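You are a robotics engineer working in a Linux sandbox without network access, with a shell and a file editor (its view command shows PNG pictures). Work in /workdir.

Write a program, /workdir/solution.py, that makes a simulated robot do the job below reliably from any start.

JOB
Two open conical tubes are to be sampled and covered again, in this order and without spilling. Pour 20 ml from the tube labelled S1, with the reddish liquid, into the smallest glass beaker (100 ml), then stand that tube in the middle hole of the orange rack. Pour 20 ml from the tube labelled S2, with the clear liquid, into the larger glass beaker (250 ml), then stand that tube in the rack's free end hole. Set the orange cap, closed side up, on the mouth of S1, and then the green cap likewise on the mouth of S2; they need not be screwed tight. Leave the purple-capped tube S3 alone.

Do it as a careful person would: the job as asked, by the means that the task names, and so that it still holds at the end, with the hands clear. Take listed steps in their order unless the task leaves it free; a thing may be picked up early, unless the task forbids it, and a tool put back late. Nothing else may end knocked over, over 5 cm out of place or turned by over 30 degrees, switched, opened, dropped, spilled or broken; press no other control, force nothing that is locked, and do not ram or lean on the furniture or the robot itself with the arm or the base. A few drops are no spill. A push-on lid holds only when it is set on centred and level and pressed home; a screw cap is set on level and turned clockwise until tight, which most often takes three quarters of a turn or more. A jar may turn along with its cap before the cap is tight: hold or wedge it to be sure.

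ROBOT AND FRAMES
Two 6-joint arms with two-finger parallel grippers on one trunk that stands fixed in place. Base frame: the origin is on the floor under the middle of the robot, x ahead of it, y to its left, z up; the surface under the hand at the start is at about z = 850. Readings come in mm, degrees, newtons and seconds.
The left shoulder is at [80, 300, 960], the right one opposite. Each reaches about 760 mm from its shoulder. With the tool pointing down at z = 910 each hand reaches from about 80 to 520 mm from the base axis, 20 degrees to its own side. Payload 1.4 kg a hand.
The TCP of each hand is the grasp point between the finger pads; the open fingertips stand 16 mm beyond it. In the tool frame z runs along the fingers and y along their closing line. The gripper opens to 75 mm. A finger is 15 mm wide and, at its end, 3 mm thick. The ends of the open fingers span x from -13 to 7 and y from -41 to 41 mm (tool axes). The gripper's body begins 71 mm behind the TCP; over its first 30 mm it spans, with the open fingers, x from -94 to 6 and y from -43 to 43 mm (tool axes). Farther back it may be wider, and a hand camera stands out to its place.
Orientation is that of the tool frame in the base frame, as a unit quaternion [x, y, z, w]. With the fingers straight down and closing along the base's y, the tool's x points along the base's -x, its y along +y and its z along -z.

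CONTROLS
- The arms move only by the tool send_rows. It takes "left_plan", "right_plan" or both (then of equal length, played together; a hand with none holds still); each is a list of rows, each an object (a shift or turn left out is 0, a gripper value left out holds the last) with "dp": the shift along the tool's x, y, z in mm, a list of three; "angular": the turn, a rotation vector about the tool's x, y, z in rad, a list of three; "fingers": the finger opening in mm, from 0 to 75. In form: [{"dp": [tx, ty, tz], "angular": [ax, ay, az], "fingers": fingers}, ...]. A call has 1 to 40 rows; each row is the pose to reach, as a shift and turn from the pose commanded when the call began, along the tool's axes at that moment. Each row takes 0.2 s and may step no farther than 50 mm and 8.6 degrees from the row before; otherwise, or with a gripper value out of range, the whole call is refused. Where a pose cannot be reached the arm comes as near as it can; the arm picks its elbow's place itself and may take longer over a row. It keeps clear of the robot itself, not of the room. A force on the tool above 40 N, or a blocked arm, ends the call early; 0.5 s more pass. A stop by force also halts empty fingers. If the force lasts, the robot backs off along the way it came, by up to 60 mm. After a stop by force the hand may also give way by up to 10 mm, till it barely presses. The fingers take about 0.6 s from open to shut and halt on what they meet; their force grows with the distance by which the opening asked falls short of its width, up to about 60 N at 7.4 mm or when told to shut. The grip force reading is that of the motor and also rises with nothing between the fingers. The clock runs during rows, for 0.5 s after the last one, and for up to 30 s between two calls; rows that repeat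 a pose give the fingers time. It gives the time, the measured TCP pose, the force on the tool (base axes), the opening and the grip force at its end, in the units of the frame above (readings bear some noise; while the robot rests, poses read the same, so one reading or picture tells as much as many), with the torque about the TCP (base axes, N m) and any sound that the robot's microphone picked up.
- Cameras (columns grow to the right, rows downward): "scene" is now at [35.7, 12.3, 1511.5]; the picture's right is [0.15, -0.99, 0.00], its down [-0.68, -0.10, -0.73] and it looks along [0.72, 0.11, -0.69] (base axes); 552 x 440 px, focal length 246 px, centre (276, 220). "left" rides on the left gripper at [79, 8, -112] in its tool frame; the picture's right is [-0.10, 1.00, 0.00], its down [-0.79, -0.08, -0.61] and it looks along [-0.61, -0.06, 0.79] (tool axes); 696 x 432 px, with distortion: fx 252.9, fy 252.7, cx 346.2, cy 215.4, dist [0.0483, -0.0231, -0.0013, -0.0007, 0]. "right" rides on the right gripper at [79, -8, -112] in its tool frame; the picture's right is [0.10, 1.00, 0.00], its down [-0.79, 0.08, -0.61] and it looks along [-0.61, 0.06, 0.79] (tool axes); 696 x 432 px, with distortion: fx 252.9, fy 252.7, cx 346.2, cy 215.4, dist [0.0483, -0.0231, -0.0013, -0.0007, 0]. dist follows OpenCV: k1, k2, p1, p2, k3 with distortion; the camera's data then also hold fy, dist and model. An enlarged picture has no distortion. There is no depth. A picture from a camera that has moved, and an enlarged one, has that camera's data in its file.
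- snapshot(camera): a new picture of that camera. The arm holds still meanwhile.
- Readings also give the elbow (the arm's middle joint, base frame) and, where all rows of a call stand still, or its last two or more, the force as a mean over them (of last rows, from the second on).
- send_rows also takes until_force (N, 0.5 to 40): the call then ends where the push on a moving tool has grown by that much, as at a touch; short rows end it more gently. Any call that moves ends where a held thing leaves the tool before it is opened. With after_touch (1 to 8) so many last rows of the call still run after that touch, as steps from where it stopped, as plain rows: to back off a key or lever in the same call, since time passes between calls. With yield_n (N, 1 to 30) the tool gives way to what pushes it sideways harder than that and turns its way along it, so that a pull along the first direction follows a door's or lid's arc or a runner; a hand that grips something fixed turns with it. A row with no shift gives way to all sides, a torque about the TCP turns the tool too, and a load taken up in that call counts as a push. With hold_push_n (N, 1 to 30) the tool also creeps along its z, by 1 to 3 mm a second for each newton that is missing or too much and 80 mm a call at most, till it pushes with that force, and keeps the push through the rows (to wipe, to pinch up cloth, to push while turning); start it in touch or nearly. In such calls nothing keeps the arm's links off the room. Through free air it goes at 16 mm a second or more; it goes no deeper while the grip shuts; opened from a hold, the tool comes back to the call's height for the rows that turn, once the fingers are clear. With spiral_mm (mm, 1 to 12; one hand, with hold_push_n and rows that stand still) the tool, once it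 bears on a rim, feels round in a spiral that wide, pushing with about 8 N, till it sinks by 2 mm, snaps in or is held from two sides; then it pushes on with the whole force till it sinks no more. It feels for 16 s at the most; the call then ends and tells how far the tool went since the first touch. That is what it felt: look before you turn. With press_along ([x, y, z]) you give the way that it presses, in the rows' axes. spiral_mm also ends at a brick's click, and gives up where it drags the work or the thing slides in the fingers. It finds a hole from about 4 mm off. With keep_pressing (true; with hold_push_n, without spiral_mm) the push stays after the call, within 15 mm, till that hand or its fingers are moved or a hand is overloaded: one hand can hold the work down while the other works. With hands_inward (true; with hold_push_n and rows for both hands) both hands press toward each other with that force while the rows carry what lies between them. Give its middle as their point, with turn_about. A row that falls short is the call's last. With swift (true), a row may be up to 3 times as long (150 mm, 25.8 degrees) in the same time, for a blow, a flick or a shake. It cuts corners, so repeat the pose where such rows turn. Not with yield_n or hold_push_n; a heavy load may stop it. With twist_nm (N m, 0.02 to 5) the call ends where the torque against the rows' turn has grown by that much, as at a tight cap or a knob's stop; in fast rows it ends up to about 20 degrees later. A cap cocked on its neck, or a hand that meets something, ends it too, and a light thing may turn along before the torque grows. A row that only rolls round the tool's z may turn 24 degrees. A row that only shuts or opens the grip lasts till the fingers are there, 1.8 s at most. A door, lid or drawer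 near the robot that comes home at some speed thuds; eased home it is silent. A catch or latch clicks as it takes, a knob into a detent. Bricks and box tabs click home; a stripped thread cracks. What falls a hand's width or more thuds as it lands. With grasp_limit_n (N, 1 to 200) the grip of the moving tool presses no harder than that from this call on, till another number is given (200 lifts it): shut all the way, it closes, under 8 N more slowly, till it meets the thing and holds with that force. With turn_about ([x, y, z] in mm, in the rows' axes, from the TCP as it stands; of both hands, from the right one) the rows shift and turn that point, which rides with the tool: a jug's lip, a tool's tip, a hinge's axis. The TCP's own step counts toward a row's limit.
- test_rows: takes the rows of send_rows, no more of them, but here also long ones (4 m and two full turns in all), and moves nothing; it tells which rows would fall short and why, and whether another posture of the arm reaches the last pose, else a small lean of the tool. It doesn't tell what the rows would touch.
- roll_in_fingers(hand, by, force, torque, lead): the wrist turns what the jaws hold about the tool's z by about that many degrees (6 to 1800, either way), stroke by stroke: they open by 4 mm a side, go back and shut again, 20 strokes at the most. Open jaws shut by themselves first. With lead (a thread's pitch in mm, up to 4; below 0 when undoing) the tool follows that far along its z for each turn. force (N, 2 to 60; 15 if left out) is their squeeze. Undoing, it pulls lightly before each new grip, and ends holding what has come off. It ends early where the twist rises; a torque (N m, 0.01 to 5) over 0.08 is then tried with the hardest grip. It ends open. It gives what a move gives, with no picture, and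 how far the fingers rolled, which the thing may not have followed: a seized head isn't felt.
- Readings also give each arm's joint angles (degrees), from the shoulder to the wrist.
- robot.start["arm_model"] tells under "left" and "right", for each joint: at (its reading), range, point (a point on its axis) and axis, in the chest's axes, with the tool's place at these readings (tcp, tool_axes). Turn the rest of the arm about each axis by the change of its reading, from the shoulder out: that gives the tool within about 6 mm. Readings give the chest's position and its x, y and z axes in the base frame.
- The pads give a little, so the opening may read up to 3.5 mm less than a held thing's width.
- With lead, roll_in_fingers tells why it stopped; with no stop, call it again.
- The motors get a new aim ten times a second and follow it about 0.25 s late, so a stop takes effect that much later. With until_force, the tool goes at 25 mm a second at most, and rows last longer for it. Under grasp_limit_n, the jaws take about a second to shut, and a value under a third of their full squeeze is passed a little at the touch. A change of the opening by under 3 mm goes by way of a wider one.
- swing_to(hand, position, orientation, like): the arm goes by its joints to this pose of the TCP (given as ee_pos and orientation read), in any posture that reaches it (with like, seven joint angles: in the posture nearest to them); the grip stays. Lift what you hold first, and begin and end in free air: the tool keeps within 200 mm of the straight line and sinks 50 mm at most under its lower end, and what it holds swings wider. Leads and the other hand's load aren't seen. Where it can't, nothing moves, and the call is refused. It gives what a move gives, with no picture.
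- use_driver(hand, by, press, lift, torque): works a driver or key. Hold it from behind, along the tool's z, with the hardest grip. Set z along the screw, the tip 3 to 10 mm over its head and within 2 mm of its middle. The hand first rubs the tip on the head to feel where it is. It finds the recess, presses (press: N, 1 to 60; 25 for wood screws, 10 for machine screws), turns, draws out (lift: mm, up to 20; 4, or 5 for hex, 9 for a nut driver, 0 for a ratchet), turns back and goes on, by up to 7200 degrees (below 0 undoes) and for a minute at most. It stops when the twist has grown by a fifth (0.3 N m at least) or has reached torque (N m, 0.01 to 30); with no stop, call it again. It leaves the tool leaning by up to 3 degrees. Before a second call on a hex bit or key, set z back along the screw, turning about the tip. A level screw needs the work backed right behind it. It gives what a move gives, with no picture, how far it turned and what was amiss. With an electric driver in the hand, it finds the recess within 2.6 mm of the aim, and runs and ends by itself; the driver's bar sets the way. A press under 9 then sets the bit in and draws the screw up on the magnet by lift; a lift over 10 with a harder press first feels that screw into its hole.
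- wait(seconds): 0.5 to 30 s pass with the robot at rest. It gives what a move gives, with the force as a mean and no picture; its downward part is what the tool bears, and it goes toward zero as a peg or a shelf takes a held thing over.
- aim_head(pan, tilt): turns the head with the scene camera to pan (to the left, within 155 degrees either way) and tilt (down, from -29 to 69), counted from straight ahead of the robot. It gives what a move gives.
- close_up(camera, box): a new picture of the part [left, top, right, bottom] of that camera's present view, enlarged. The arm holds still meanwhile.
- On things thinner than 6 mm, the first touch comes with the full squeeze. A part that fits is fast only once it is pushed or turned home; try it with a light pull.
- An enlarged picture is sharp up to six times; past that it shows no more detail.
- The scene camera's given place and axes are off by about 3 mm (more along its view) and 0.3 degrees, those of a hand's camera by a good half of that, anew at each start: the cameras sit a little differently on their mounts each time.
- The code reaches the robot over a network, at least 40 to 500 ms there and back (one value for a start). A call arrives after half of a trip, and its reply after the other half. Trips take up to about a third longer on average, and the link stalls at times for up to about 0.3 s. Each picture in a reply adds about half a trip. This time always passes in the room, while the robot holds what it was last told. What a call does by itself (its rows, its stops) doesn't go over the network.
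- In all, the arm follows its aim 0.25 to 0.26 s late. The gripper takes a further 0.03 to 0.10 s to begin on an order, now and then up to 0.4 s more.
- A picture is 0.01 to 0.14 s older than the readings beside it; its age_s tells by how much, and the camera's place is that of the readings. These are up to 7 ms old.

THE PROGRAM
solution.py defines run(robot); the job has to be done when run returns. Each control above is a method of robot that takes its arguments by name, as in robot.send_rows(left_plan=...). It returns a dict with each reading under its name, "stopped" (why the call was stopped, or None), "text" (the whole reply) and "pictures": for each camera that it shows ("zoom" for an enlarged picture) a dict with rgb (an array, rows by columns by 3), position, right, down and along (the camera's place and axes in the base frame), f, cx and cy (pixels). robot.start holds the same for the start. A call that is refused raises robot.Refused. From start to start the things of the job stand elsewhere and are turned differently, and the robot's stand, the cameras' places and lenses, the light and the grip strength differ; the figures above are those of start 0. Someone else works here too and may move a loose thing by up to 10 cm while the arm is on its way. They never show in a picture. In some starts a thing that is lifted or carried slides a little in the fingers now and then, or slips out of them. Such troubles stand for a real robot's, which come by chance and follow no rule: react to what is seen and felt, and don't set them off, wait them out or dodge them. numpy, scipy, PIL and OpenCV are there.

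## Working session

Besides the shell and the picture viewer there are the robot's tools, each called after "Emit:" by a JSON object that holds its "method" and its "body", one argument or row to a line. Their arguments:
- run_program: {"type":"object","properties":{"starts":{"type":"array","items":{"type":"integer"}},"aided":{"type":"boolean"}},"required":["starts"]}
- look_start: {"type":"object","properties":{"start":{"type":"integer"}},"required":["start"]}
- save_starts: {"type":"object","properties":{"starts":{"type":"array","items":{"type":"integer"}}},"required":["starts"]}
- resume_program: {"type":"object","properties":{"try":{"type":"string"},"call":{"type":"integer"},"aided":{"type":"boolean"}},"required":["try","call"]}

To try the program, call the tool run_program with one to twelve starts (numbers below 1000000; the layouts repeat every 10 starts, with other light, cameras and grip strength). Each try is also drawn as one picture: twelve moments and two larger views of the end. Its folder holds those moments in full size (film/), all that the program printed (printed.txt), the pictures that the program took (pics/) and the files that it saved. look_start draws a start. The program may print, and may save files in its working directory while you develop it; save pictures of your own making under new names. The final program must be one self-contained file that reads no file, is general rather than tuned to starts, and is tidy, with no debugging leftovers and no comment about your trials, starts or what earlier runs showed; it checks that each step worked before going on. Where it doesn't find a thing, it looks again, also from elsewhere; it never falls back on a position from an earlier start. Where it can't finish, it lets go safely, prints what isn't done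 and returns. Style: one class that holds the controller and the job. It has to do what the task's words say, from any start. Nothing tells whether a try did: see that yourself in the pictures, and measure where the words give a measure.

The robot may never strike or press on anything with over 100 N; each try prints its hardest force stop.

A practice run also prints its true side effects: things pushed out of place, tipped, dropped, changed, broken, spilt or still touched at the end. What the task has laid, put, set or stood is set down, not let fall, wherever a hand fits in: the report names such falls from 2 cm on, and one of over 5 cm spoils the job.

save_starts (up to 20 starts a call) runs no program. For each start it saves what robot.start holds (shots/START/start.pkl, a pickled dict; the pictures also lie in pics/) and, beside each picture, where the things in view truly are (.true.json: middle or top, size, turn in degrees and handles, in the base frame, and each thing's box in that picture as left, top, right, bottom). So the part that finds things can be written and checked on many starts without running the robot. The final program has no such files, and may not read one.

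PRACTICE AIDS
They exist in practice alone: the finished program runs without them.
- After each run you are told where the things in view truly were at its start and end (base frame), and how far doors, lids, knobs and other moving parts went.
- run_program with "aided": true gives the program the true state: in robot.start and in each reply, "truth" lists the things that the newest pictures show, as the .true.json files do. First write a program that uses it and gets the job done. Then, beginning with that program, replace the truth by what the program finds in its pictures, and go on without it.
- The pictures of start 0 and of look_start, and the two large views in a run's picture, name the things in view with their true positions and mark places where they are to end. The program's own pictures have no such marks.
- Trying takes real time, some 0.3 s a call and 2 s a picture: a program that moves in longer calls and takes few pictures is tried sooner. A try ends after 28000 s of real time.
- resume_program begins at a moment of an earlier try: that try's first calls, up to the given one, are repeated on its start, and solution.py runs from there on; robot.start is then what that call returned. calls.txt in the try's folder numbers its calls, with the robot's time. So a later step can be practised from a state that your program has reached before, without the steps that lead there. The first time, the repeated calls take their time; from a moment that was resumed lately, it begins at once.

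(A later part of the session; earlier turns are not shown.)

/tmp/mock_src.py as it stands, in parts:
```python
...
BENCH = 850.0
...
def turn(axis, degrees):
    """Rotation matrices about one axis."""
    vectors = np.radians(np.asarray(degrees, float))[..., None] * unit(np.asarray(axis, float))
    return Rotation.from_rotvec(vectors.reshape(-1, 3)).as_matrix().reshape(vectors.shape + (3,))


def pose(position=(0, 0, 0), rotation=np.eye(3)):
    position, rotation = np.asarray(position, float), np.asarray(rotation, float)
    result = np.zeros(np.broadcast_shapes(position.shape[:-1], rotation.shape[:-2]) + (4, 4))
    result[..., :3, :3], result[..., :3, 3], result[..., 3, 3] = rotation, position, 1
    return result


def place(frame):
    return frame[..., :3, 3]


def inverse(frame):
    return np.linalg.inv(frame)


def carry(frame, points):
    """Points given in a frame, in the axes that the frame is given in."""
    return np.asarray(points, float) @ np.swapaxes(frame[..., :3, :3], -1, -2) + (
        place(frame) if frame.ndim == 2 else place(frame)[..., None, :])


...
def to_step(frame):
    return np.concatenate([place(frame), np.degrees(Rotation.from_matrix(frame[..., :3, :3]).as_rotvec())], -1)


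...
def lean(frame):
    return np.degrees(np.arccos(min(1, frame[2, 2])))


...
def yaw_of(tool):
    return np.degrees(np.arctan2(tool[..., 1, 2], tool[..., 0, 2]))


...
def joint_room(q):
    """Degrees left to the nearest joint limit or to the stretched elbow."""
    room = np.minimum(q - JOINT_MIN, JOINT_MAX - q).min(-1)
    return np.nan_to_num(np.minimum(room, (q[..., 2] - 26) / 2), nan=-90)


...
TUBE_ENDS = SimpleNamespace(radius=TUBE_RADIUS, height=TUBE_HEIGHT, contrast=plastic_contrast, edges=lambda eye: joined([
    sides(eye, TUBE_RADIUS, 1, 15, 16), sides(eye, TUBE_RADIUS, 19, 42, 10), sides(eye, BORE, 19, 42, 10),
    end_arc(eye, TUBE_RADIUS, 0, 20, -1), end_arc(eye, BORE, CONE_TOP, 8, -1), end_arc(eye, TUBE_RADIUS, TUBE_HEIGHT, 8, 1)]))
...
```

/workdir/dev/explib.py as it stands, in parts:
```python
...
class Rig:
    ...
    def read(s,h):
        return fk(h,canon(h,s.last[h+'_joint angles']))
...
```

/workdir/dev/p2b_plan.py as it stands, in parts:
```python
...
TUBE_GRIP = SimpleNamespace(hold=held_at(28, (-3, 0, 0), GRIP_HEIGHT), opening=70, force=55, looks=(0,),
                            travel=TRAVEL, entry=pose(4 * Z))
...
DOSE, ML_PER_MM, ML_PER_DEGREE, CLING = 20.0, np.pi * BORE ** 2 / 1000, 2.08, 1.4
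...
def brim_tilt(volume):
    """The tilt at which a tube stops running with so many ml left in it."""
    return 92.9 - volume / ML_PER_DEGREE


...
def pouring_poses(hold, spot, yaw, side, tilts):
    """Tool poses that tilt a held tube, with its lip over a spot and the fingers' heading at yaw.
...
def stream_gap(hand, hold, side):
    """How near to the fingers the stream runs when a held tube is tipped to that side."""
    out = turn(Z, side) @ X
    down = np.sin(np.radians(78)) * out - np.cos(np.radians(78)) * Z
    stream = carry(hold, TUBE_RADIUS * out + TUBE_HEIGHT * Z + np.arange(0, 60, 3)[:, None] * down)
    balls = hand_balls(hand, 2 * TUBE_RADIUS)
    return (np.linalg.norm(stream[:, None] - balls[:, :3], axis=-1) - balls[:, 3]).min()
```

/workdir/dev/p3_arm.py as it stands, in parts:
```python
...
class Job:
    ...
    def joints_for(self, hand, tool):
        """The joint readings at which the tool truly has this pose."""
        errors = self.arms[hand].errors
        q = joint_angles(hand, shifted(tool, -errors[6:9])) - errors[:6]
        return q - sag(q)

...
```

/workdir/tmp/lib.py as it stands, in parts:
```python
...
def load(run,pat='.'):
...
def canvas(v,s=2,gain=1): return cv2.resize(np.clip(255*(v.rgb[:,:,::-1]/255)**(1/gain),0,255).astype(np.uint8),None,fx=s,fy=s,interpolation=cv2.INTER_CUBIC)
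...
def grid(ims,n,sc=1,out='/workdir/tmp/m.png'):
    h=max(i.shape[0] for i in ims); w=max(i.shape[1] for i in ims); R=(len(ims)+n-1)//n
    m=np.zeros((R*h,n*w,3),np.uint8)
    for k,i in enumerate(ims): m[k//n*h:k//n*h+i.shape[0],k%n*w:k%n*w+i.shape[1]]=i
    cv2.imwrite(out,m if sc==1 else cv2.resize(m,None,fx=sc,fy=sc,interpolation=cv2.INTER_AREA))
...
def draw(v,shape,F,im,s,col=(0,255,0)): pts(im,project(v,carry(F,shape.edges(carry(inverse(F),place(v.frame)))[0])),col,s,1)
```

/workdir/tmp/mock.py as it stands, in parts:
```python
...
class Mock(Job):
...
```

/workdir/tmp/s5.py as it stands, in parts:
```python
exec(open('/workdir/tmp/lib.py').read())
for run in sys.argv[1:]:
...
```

```bash
cd /workdir; for s in 51 42 44; do echo == $s; grep -E 'take|LEVEL|HOLD|POUR|pour plan|tipped|ml of|LOWER|slid|TROUBLE|!!|find_rack|spot . (S|.* beaker)' runs/025_start$s/printed.txt | cut -c1-140; done
```

```text
== 51
79 48 spot r S1 0.67 d [-1.3  1.9 -0.4] err [-1.3 -3.7  0.1] 0
86 51 spot r S1 0.70 d [ 3.2  0.  -2. ] err [-0.7 -0.6 -2. ] 0
101 59 take right S1 True 27.5 51.6
101 LEVEL [40, 48] 66.1 0.36 66.2 66.0
110 61 HOLD 0.77 [-2.5 -0.5  1.4  1.4] swing 0.71
114 pour plan 15 [588.6 -88.8 958.5] 22 48
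126 74 spot r small beaker 0.50 d [-2.6 -3.7] err [-2.  -6.5 -0.8] 0
126 75 slid? False 0.67 [ 0.5 -3.1 -0. ]
139 tipped 82.1 [ 0.3 -4.6 -1.1] 79
145 POUR 82.2 reached 82.1
154 82 HOLD 0.76 [-1.8 -0.1  1.5 -0.3] swing 0.75
154 LEVEL [82, 84] 53.6 0.26 53.6 53.6
163 89 spot r small beaker 0.37 d [0.  0.2] err [-2.  -6.3 -0.8] 0
163 90 slid? False 0.72 [-0.1  2.1 -0.1]
175 tipped 85.2 [-0.2 -5.6  0.1] 83
181 POUR 85.6 reached 85.2
190 97 HOLD 0.75 [-1.6 -0.2  1.8 -1.8] swing 0.78
190 LEVEL [97, 99] 36.5 0.38 36.5 36.4
199 104 spot r small beaker 0.35 d [0.2 0.2] err [-1.8 -6.3 -0.8] 0
199 105 slid? False 0.67 [ 0.4 -0.6 -0.2]
211 tipped 86.7 [-1.2 -6.1  0.9] 86
216 POUR 87.0 reached 86.7
226 112 HOLD 0.72 [-1.3 -0.2  1.7 -2.2] swing 0.78
226 LEVEL [112, 114] 26.8 0.38 26.9 26.6
21.5 ml of S1 are in the small beaker.
254 LOWER True 2.5 [0.9, -1.2, 2.0]
292 156 spot l S2 0.58 d [-11.4   2.1   7.3] err [-8.9  1.8  7.8] 0
306 166 spot l S2 0.73 d [-6.1  1.9  2. ] err [-3.8  0.4  2.5] 0
313 169 spot l S2 0.62 d [ 3.6 -2.2 -3.3] err [-0.9 -2.7 -0.8] 0
328 177 take left S2 True 26.6 52.5
328 LEVEL [163, 166] 74.8 0.62 76.1 74.2
338 179 HOLD 0.67 [ 1.   1.  -2.3 -0.8] swing 0.77
341 pour plan 14 [556.   34.3 983.5] -28 48
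354 192 spot l large beaker 0.58 d [-1.2 -1. ] err [-0.2 -3.7 -0.2] 0
354 193 slid? False 0.65 [-0.2  1.  -0. ]
366 tipped 79.7 [ 2.2 -4.2  2. ] 81
372 POUR 79.9 reached 79.7
382 200 HOLD 0.67 [ 4.9  0.5 -1.9 -3.5] swing 0.79
382 LEVEL [200, 202] 43.1 0.48 43.1 42.7
391 207 spot l large beaker 0.43 d [-0.4 -0.4] err [-0.6 -4.1 -0.2] 0
391 208 slid? False 0.69 [0.  1.9 0. ]
402 tipped 81.0 [ 2.6 -5.2  1.1] 84
407 POUR 81.1 reached 81.0
417 215 HOLD 0.64 [ 4.6  0.6 -1.3 -5.6] swing 0.80
417 LEVEL [215, 217] 30.1 0.65 30.4 29.9
24.5 ml of S2 are in the large beaker.
452 LOWER False 51.7 [-4.0, 2.4, 1.7]
470 255 HOLD 0.78 [ 2.5  0.   3.3 -2.5] swing 0.78
501 LOWER True 0.9 [-0.1, 0.8, 3.0]
561 316 take left orange cap True 34.4 13.8
598 345 find_rack (142, 0.69) [ 1.4 -0.9 -0.  -0.  -0.  -0.1]
642 372 take left green cap True 34.0 13.7
680 399 find_rack (146, 0.7) [ 2.   0.1 -0.  -0.   0.  -1. ]
== 42
79 48 spot r S1 0.68 d [-2.6 -1.2 -0.4] err [-8.  -4.4  0.1] 0
86 51 spot r S1 0.70 d [ 2.5  0.7 -0.9] err [-5.6 -3.6 -0.9] 0
98 57 take right S1 True 27.5 53.7
98 LEVEL [40, 48] 66.7 0.29 67.1 66.5
107 59 HOLD 0.78 [ 1.9 -0.2 -1.   1.3] swing 0.79
110 pour plan 16 [ 612.1 -117.7  948.5] 18 -48
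123 72 spot r small beaker 0.37 d [-0.3  1. ] err [-6.2 -1.7 -0.8] 0
123 73 slid? False 0.78 [-0.   0.4  0.1]
136 tipped 81.9 [-2.5 -1.4 -2.9] 81
141 POUR 82.1 reached 81.9
152 80 HOLD 0.80 [ 0.4 -0.2 -0.  -0.8] swing 0.82
152 LEVEL [80, 82] 46.1 0.25 46.1 46.0
155 pour plan 15 [ 612.  -117.8  958.5] 18 -48
167 93 spot r small beaker 0.54 d [-0.8  1.2] err [-6.8 -1.6 -0.8] 0
167 94 slid? False 0.79 [-0.1 -0.1  0.1]
179 tipped 84.7 [-4.6 -1.5 -0.4] 85
185 POUR 85.0 reached 84.7
195 101 HOLD 0.80 [-0.6 -0.1  0.3  0.4] swing 0.80
195 LEVEL [101, 103] 29.2 0.39 29.4 28.5
20.5 ml of S1 are in the small beaker.
223 LOWER True 1.2 [-0.3, 1.4, 2.1]
236 129 find_rack (158, 0.81) [ 3.2 -9.3 -0.   0.  -0.  -0.5]
261 145 spot l S2 0.73 d [-4.8 -1.2 -0.8] err [-8.8 -0.6 -0.2] 0
267 148 spot l S2 0.66 d [ 0.2 -2.2 -0.5] err [-10.1  -2.3  -0.8] 0
279 153 take left S2 True 26.8 54.2
279 LEVEL [142, 145] 75.8 0.74 75.4 76.0
288 155 HOLD 0.77 [-0.2 -0.5  1.6  1. ] swing 0.78
291 pour plan 15 [484.2   7.2 983.5] -35 -64
303 168 spot l large beaker 0.66 d [-3.7  4.5] err [-8.5  1.8 -0.2] 0
303 169 slid? False 0.77 [ 0.1  0.1 -0.1]
316 tipped 79.6 [-8.8 -0.8  0.2] 79
321 POUR 79.7 reached 79.6
331 176 HOLD 0.75 [ 2.  -0.8  1.2 -1.8] swing 0.80
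331 LEVEL [176, 178] 54.0 0.63 54.1 54.0
339 183 spot l large beaker 0.60 d [ 0.1 -0.1] err [-8.4  1.7 -0.2] 0
339 184 slid? False 0.77 [ 0.2 -0.3  0. ]
351 tipped 83.6 [-9.3  0.4  0. ] 84
357 POUR 83.5 reached 83.6
366 191 HOLD 0.77 [ 0.5 -0.9  1.4  0.9] swing 0.78
366 LEVEL [191, 193] 33.9 0.79 34.0 33.8
22.9 ml of S2 are in the large beaker.
396 LOWER True 0.8 [-0.9, 0.6, 1.9]
455 250 take left orange cap True 34.1 15.2
565 332 take left green cap True 34.0 11.3
633 390 find_rack (132, 0.68) [ 1.8 -0.1 -0.   0.  -0.  -0.9]
== 44
83 48 spot r S1 0.78 d [-2.5  1.8  0.9] err [-2.7 -3.   1.4] 0
90 51 spot r S1 0.76 d [-1.5 -0.1 -0.7] err [-4.1 -3.5  0.6] 0
103 57 take right S1 True 26.9 52.0
103 LEVEL [40, 48] 66.7 0.42 67.3 66.4
112 59 HOLD 0.79 [0.3 0.4 1.  0.5] swing 0.80
116 pour plan 15 [ 460.5 -237.8  958.5] 9 -48
127 72 spot r small beaker 0.53 d [-2.4  1.3] err [-3.  -1.5 -0.8] 0
127 73 slid? False 0.45 [-8.3  4.   0.1]
140 tipped 82.0 [-3.  -1.2  1.2] 82
146 POUR 82.1 reached 82.0
155 80 HOLD 0.82 [1.1 0.5 0.7 0.5] swing 0.80
155 LEVEL [80, 82] 43.1 0.35 43.1 43.1
163 87 spot r small beaker 0.54 d [-0.1 -0.3] err [-3.  -1.9 -0.8] 0
163 88 slid? False 0.51 [-3.4 -1.9  0.3]
175 tipped 85.3 [-1.9 -1.3  0.6] 85
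181 POUR 85.4 reached 85.3
190 95 HOLD 0.83 [ 2.   0.5  0.7 -1.7] swing 0.78
190 LEVEL [95, 97] 30.7 0.37 30.6 30.8
19.7 ml of S1 are in the small beaker.
232 LOWER True 1.2 [-1.2, -0.2, 2.6]
272 153 spot l S2 0.78 d [-2.9 -1.6 -0.8] err [-1.  -1.8 -0.2] 0
278 156 spot l S2 0.70 d [-2.1 -1.4  0.3] err [-3.5 -2.1  0.1] 0
291 162 take left S2 True 27.7 51.6
291 LEVEL [150, 153] 75.4 0.69 75.9 75.2
301 164 HOLD 0.78 [ 0.5 -0.4 -0.4 -0.4] swing 0.78
304 pour plan 15 [543.3 -30.4 983.5] -34 -56
318 177 spot l large beaker 0.52 d [-2.9  3.6] err [-1.6  1.1 -0.2] 0
318 178 slid? False 0.78 [-0.1  0.1 -0. ]
331 tipped 79.4 [-1.3 -1.   0.5] 79
337 POUR 79.8 reached 79.4
347 185 HOLD 0.77 [-0.2 -0.5 -0.4  0.8] swing 0.79
347 LEVEL [185, 187] 50.0 0.65 49.7 50.0
356 192 spot l large beaker 0.50 d [-0.2 -0.9] err [-1.8  0.3 -0.2] 0
356 193 slid? False 0.78 [0.  0.3 0. ]
368 tipped 82.4 [-1.7 -1.   0.5] 82
374 POUR 82.3 reached 82.4
385 200 HOLD 0.76 [-0.9 -0.5 -0.1  1.5] swing 0.79
385 LEVEL [200, 202] 43.3 0.69 43.1 43.5
394 207 spot l large beaker 0.53 d [-0.3 -0.4] err [-1.9  0.7 -0.2] 0
394 208 slid? False 0.77 [ 0.6 -2.6  0. ]
405 tipped 83.9 [-2.4 -1.3  0.1] 83
411 POUR 83.8 reached 83.9
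421 215 HOLD 0.79 [ 0.3 -0.7 -0.4 -0.2] swing 0.81
421 LEVEL [215, 217] 42.8 0.78 42.7 43.0
431 222 spot l large beaker 0.53 d [-0.3  0.2] err [-1.9  1.4 -0.2] 0
431 223 slid? False 0.80 [-0.  -0.1  0. ]
442 tipped 84.1 [-1.6 -0.7  0.9] 84
448 POUR 84.4 reached 84.1
458 230 HOLD 0.78 [ 0.2 -0.7 -0.4  0. ] swing 0.80
458 LEVEL [230, 232] 34.0 0.78 34.1 34.0
22.7 ml of S2 are in the large beaker.
497 LOWER True 0.5 [0.4, -0.6, 3.1]
557 294 take left orange cap True 34.4 14.0
593 318 find_rack (139, 0.72) [ 1.5  0.6  0.  -0.   0.  -0.1]
639 344 take left green cap True 34.0 12.7
718 405 find_rack (133, 0.69) [ 1.3 -1.   0.  -0.   0.  -0.7]
```

View /workdir/runs/025_start44/film.png

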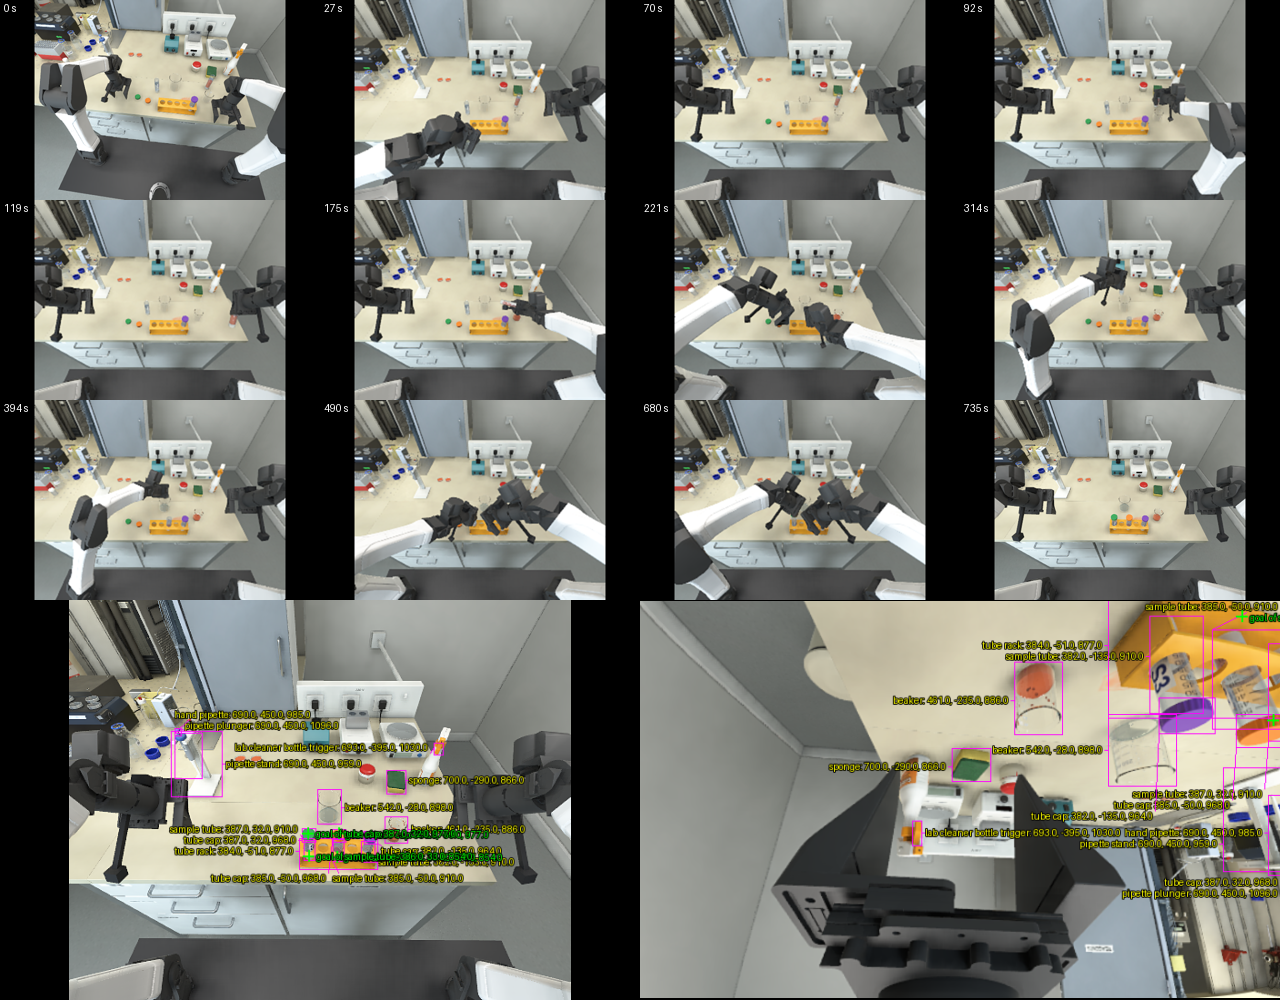

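```bash
cd /workdir; cat > tmp/u.py <<'E'
exec(open('/workdir/tmp/lib.py').read())
for run in sys.argv[1:]:
    d=glob.glob(f'/workdir/runs/*{run}*')[-1]; L=pickle.load(open(d+'/log.pkl','rb')); H0={}
    lev=[float(m) for m in re.findall(r'LEVEL \[.*?\] ([\d.]+)',open(d+'/printed.txt').read())]; k=0; last=None
    for e in L:
        if e['tag'].endswith('pour') and not e['zoom']:
            h=e['cam']; n=e['load'][h]
            if n not in H0: H0[n]=e['hold'][h]; k+=1; last=None
            F=e['tool'][h]@H0[n]; t=min((t for t in e['truth'] if t['name']=='sample tube'),key=lambda t:np.linalg.norm(t['centre']-carry(F,56*Z)))
            v=lev[k]*ML_PER_MM; a=lean(F)
            print(run[-2:],n,e['call'],f"used {lean(e['tool'][h]@e['hold'][h]):.2f} frozen {a:.2f} nominal {lean(e['tool'][h]@TUBE_GRIP.hold):.2f} true {t['tilt']} level {lev[k]} brim {brim_tilt(v):.2f} bias {a-brim_tilt(v):.2f} true-brim {t['tilt']-brim_tilt(v):.1f}", to_step(inverse(TUBE_GRIP.hold)@H0[n])[3:].round(1)); k+=1
E
python3 tmp/u.py 018_start30 018_start35 025_start51 025_start42 025_start44; python3 - <<'E'
exec(open('/workdir/tmp/lib.py').read())
ims=[]
for run in ('025_start51','025_start42','025_start43','025_start44'):
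    A=load(run,r"scene z .*check_hold")
    for e in A[:6] if '51' in run else A[::2]:
        v=e['view']; im=canvas(v,1)
        for f in e['fits']: draw(v,TUBE_ENDS,f['frame'],im,1)
        im=im[130:400,170:390].copy(); cv2.putText(im,f"{run[-2:]} {e['call']}",(4,14),0,0.5,(255,0,255),2); ims.append(im)
grid(ims,7)
E
```

```text
30 S1 76 used 82.43 frozen 82.43 nominal 83.22 true 84 level 33.2 brim 84.16 bias -1.74 true-brim -0.2 [ 0.1 -1.6 -0. ]
30 S1 91 used 83.53 frozen 82.89 nominal 83.68 true 84 level 33.0 brim 84.22 bias -1.32 true-brim -0.2 [ 0.1 -1.6 -0. ]
30 S2 185 used 80.17 frozen 80.17 nominal 80.54 true 81 level 47.6 brim 80.37 bias -0.21 true-brim 0.6 [-0.1 -0.7  0. ]
30 S2 200 used 82.31 frozen 82.44 nominal 82.81 true 83 level 37.9 brim 82.93 bias -0.49 true-brim 0.1 [-0.1 -0.7  0. ]
35 S1 79 used 82.46 frozen 82.46 nominal 84.02 true 82 level 40.5 brim 82.24 bias 0.22 true-brim -0.2 [ 1.2 -1.4 -0. ]
35 S1 94 used 85.15 frozen 85.03 nominal 86.58 true 85 level 29.5 brim 85.14 bias -0.11 true-brim -0.1 [ 1.2 -1.4 -0. ]
35 S2 267 used 79.97 frozen 79.97 nominal 81.06 true 80 level 52.9 brim 78.98 bias 1.00 true-brim 1.0 [-0.3 -1.5  0. ]
35 S2 282 used 83.39 frozen 81.93 nominal 83.00 true 83 level 39.0 brim 82.64 bias -0.71 true-brim 0.4 [-0.3 -1.5  0. ]
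51 S1 79 used 82.12 frozen 82.12 nominal 79.73 true 79 level 53.6 brim 78.79 bias 3.33 true-brim 0.2 [-2.   1.4 -0. ]
51 S1 94 used 85.22 frozen 86.35 nominal 83.96 true 83 level 36.5 brim 83.29 bias 3.05 true-brim -0.3 [-2.   1.4 -0. ]
51 S1 109 used 86.67 frozen 88.83 nominal 86.44 true 86 level 26.8 brim 85.85 bias 2.98 true-brim 0.2 [-2.   1.4 -0. ]
51 S2 197 used 79.70 frozen 79.70 nominal 82.16 true 81 level 43.1 brim 81.56 bias -1.86 true-brim -0.6 [ 2.6 -0.8 -0. ]
51 S2 212 used 80.95 frozen 82.79 nominal 85.26 true 84 level 30.1 brim 84.98 bias -2.19 true-brim -1.0 [ 2.6 -0.8 -0. ]
42 S1 77 used 81.92 frozen 81.92 nominal 80.94 true 81 level 46.1 brim 80.77 bias 1.16 true-brim 0.2 [0.1 1.3 0. ]
42 S1 98 used 84.69 frozen 86.11 nominal 85.13 true 85 level 29.2 brim 85.22 bias 0.89 true-brim -0.2 [0.1 1.3 0. ]
42 S2 173 used 79.58 frozen 79.58 nominal 78.89 true 79 level 54.0 brim 78.69 bias 0.89 true-brim 0.3 [0.3 1.  0. ]
42 S2 188 used 83.63 frozen 84.87 nominal 84.17 true 84 level 33.9 brim 83.98 bias 0.89 true-brim 0.0 [0.3 1.  0. ]
44 S1 77 used 82.02 frozen 82.02 nominal 81.48 true 82 level 43.1 brim 81.56 bias 0.46 true-brim 0.4 [0.3 0.5 0. ]
44 S1 92 used 85.34 frozen 85.30 nominal 84.76 true 85 level 30.7 brim 84.82 bias 0.48 true-brim 0.2 [0.3 0.5 0. ]
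44 S2 182 used 79.40 frozen 79.40 nominal 79.64 true 79 level 50.0 brim 79.74 bias -0.35 true-brim -0.7 [-0.  -0.4 -0. ]
44 S2 197 used 82.39 frozen 81.74 nominal 81.98 true 82 level 43.3 brim 81.50 bias 0.23 true-brim 0.5 [-0.  -0.4 -0. ]
44 S2 212 used 83.88 frozen 82.83 nominal 83.08 true 83 level 42.8 brim 81.64 bias 1.20 true-brim 1.4 [-0.  -0.4 -0. ]
44 S2 227 used 84.14 frozen 84.04 nominal 84.28 true 84 level 34.0 brim 83.95 bias 0.09 true-brim 0.0 [-0.  -0.4 -0. ]
```

View /workdir/tmp/m.png

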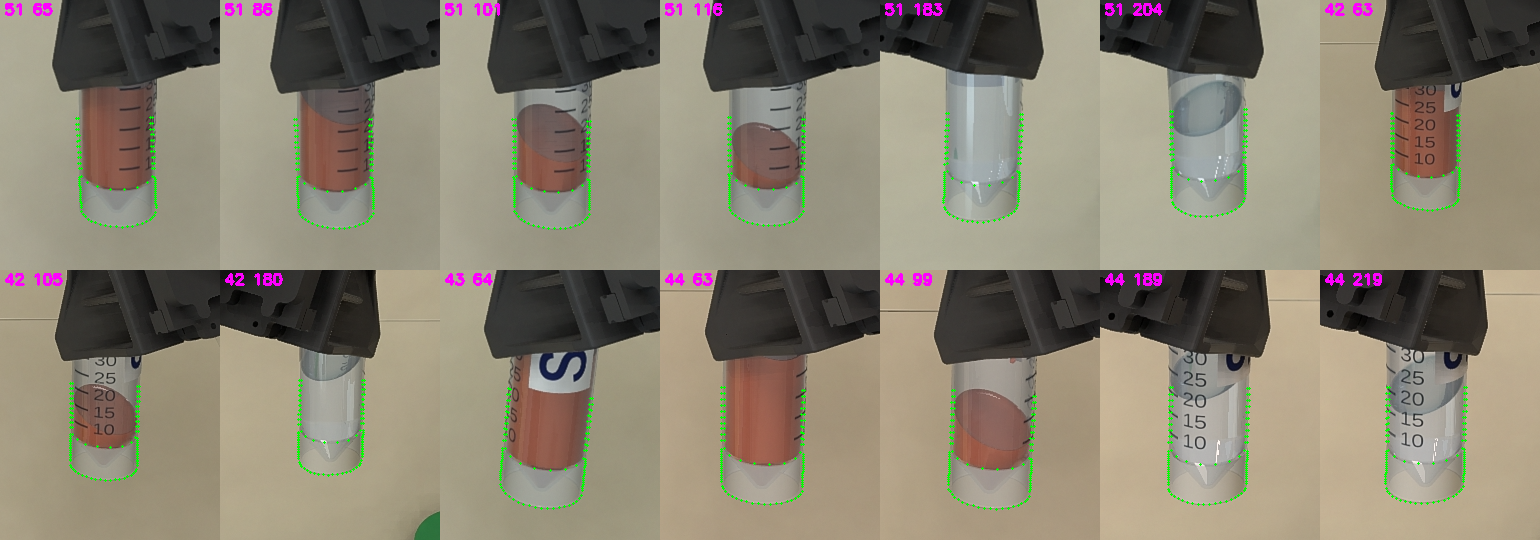

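```bash
cd /workdir && sed -n '/ml of S1/,/INSPECT S1/p' runs/025_start42/printed.txt | cut -c1-150; python3 - <<'E'
exec(open('/workdir/tmp/lib.py').read())
M=pickle.load(open('/workdir/runs/025_start42/moves.pkl','rb'))
L=pickle.load(open('/workdir/runs/025_start42/log.pkl','rb'))
H=[e for e in L if e['call']<124][-1]['hold']['right']
for m in M:
    if 108<m['call']<130: print(m['call'],m['hand'][0],m['tag'].split('/')[-3:],len(m['aims']),place(m['tool']@H).round(1),round(float(yaw_of(m['tool'])),1),round(lean(m['tool']@H),1),m['force'],m['width'])
print(place(L[30]['rack']))
E
cat > tmp/r.py <<'E'
exec(open('/workdir/tmp/mock.py').read().split("if __name__")[0])
m=Mock(3,0); h='right'
for sw in (0,-6,6):
    hold=TUBE_GRIP.hold@pose(72*Z,turn(Y,sw))@pose(-72*Z); out=[]
    for side in (24,32,40,48,56,64,72,80):
        best=[]
        for tilts in ([0],[56],[72],[88]):
            ok=[r for r in range(560,900,5) if max(joint_room(m.joints_for(h,pouring_poses(hold,np.array([60+r,-300,BENCH+70+28]),o,side,tilts))).min() for o in range(-48,49,8))>3]
            best.append(max(ok) if ok else 0)
        print(sw,side,best,round(stream_gap(h,hold,side),1),round(stream_gap(h,hold,-side),1))
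print(np.hypot(606,165))
E
python3 tmp/r.py
```

```text
20.5 ml of S1 are in the small beaker.
209   114 S1 0.60 d [ 0.8  0.3 -0.  -0.1 -1.1] lean 0.8 miss [-0.1  1.2 17.6]
214   120 S1 0.57 d [-0.3 -0.1 -0.  -0.6  0.5] lean 0.7 miss [ 0.6 -0.4  3.9]
223 LOWER True 1.2 [-0.3, 1.4, 2.1]
236 129 find_rack (158, 0.81) [ 3.2 -9.3 -0.   0.  -0.  -0.5]
252 133 inspect l top 0.97 d [-1.5 -0.9 -7.6 -0.7 -0.3] err [-5.4 -2.9 -7.3] 0
252 INSPECT S1 [-1.5 -0.8 -7.6] 0.8
110 r ['move', 'follow', 'play'] 15 [377.2 -50.6 993.4] 18.1 0.9 [1.4, 0.8, 2.1] 27.0
111 l ['move', 'follow', 'play'] 15 [323.3  95.6 990.6] -70.0 20.8 [-1.3, 1.9, -2.1] 74.8
112 r ['move', 'follow', 'play'] 12 [376.5 -51.4 923.2] 18.0 0.9 [0.7, 0.1, 1.9] 27.0
117 r ['move', 'follow', 'play'] 5 [376.9 -52.3 908.5] 18.1 0.2 [-0.7, 0.2, 1.8] 27.0
118 r ['settle', 'nudge', 'play'] 2 [376.7 -52.5 909.4] 18.2 0.1 [2.0, 2.0, -1.2] 27.0
123 r ['dip', 'nudge', 'play'] 8 [375.8 -53.5 898.6] 17.8 1.6 [0.0, 0.0, 1.7] 27.0
124 r ['move', 'follow', 'play'] 12 [376.7 -50.5 855. ] 18.8 1.0 [-0.3, 1.4, 2.1] 27.0
125 r ['let_go', 'set_fingers', 'play'] 4 [376.9 -49.8 855.2] 18.9 1.2 [-0.1, 0.2, 1.9] 56.1
126 r ['move', 'follow', 'play'] 18 [376.8 -48.6 997.2] 19.3 1.5 [0.1, -1.3, -2.5] 56.1
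127 l ['move', 'follow', 'play'] 15 [ 314.5  339.5 1003.7] -0.0 27.3 [0.1, -1.0, -0.1] 74.8
128 r ['move', 'follow', 'play'] 12 [ 314.7 -340.2 1003.7] 0.0 27.1 [-1.8, 1.0, -3.0] 56.1
[376.27 -52.44 849.99]
0 24 [670, 560, 575, 605] 19.2 19.2
0 32 [670, 590, 600, 635] 17.4 17.4
0 40 [665, 615, 630, 660] 15.6 15.6
0 48 [665, 640, 655, 685] 13.8 13.8
0 56 [665, 665, 680, 700] 11.7 11.7
0 64 [660, 685, 700, 720] 9.3 9.3
0 72 [660, 700, 715, 730] 6.7 6.7
0 80 [655, 715, 730, 740] 3.7 3.7
-6 24 [640, 0, 585, 610] 16.5 16.5
-6 32 [640, 580, 605, 635] 14.7 14.7
-6 40 [640, 605, 630, 665] 12.9 12.9
-6 48 [635, 630, 655, 690] 10.9 10.9
-6 56 [635, 650, 675, 705] 8.6 8.6
-6 64 [635, 670, 695, 720] 6.0 6.0
-6 72 [630, 690, 710, 730] 3.1 3.1
-6 80 [630, 705, 725, 735] 0.3 0.3
6 24 [695, 575, 570, 595] 22.1 22.1
6 32 [695, 600, 600, 625] 20.4 20.4
6 40 [695, 625, 630, 655] 18.6 18.6
6 48 [690, 650, 660, 680] 16.8 16.8
6 56 [690, 675, 685, 700] 14.9 14.9
6 64 [685, 695, 705, 720] 12.8 12.8
6 72 [685, 715, 725, 735] 10.2 10.2
6 80 [685, 725, 735, 745] 7.3 7.3
628.0613027404252
```

```bash
cd /workdir && cat > solution.py <<'E'
def run(robot):
    def show(tag):
        robot.snapshot(camera='left'); r=robot.close_up(camera='left',box=[230,120,470,280])
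        r=robot.snapshot(camera='scene')
        print(tag,[(t['name'],t['centre'],t.get('tilt')) for t in r['truth'] if t['name'] in('tube rack','sample tube') and t['centre'][0]<420])
    show('down')
    for w in (33,44,56):
        r=robot.send_rows(right_plan=[{'fingers':w},{},{},{}]); print(r['right_wrist_force'],r['right_ee_pos']); show(w)
E
```

```text
(no output)
```

Emit:
{"method": "resume_program", "body": {
  "try": "025_start42",
  "call": 124,
  "aided": true
}}

```text
start 42: the program ran to its end; ended at 233 s after 15 calls; force stops 0; side effects: none; picture: runs/026_start42/film.png
truly, at the start (base frame, mm): sample tube middle [599.0, -274.0, 906.0], turned -150.0 degrees; beaker middle [618.0, -115.0, 886.0], turned 157.0 degrees; sample tube middle [463.0, 99.0, 906.0], turned 27.0 degrees; beaker middle [489.0, 10.0, 898.0], turned -69.0 degrees; tube rack hole 1 top [380.0, 34.0, 854.0], turned -90.0 degrees; tube cap middle [410.0, 130.0, 856.0], turned -90.0 degrees; tube cap middle [430.0, 200.0, 856.0], turned -90.0 degrees; sample tube middle [380.0, -134.0, 910.0], turned -90.0 degrees; tube cap middle [380.0, -134.0, 964.0], turned -90.0 degrees; tube rack middle [380.0, -50.0, 877.0], turned -90.0 degrees; tip drawer middle [525.0, 450.0, 716.0], slid to 0.0 (shut 0.0, open 380.0); sponge middle [700.0, -290.0, 866.0]; pipette stand middle [690.0, 450.0, 959.0], turned -90.0 degrees; lab cleaner bottle trigger middle [693.0, -395.0, 1030.0], turned to -0.0 degrees (shut 0.0, open 20.0); hand pipette middle [690.0, 450.0, 985.0], turned -90.0 degrees; lab cleaner bottle middle [720.0, -410.0, 962.0], turned -30.0 degrees
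truly, at the end (base frame, mm): sample tube middle [381.0, -53.0, 910.0], turned -134.0 degrees; beaker middle [618.0, -115.0, 886.0], turned 157.0 degrees; tube rack hole 3 top [381.0, -53.0, 854.0], turned -90.0 degrees; sample tube middle [463.0, 99.0, 906.0], turned 27.0 degrees; beaker middle [489.0, 10.0, 898.0], turned -69.0 degrees; tube rack hole 1 top [381.0, 31.0, 854.0], turned -90.0 degrees; tube cap middle [410.0, 130.0, 856.0], turned -90.0 degrees; tube cap middle [430.0, 200.0, 856.0], turned -90.0 degrees; tube rack middle [381.0, -53.0, 877.0], turned -90.0 degrees; sample tube middle [381.0, -137.0, 910.0], turned -90.0 degrees; tube cap middle [381.0, -137.0, 964.0], turned -90.0 degrees; dial middle [730.0, -180.0, 898.0], turned to 0.0 degrees (shut 0.0, open 355.0); kitchen timer middle [730.0, -180.0, 867.0], turned -90.0 degrees; sponge middle [700.0, -290.0, 866.0]
truly, parts that move: tip drawer slides from 0 (shut) to 380 (open) mm: 0 at the start, 0 to 0 on the way, 0 at the end; lab cleaner bottle trigger turns from 0 (shut) to 20 (open) degrees: -0 at the start, -0 to -0 on the way, -0 at the end; dial turns from 0 (shut) to 355 (open) degrees: 0 at the start, 0 to 0 on the way, 0 at the end; heater dial turns from 0 (shut) to 140 (open) degrees: 0 at the start, 0 to 0 on the way, 0 at the end; tare key slides from 0 (shut) to 3 (open) mm: -0 at the start, -0 to -0 on the way, -0 at the end; heater switch turns from 0 (shut) to 24 (open) degrees: -0 at the start, -0 to -0 on the way, -0 at the end; vortex speed dial turns from 0 (shut) to 120 (open) degrees: 0 at the start, 0 to 0 on the way, 0 at the end
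down [('sample tube', [380.0, -50.0, 911.0], 1), ('tube rack', [380.0, -50.0, 877.0], 0), ('sample tube', [380.0, -134.0, 910.0], 0)]
[0.8, 0.9, 1.9] [385.6, -54.4, 914.1]
33 [('sample tube', [380.0, -52.0, 911.0], 1), ('tube rack', [381.0, -53.0, 877.0], 0), ('sample tube', [381.0, -137.0, 910.0], 0)]
[-1.9, 0.8, 2.1] [385.6, -54.4, 913.8]
44 [('sample tube', [381.0, -53.0, 910.0], 0), ('tube rack', [381.0, -53.0, 877.0], 0), ('sample tube', [381.0, -137.0, 910.0], 0)]
[0.9, 0.0, 1.1] [385.3, -54.4, 913.7]
56 [('sample tube', [381.0, -53.0, 910.0], 0), ('tube rack', [381.0, -53.0, 877.0], 0), ('sample tube', [381.0, -137.0, 910.0], 0)]
```

```bash
cd /workdir && python3 - <<'E'
exec(open('/workdir/tmp/lib.py').read())
F=sorted(glob.glob('runs/026_start42/pics/*zoom.png')); print(F)
grid([cv2.imread(f)[::-1,::-1] for f in F[-4:]],2,.8)
E
```

```text
['runs/026_start42/pics/153_zoom.png', 'runs/026_start42/pics/157_zoom.png', 'runs/026_start42/pics/161_zoom.png', 'runs/026_start42/pics/165_zoom.png']
```

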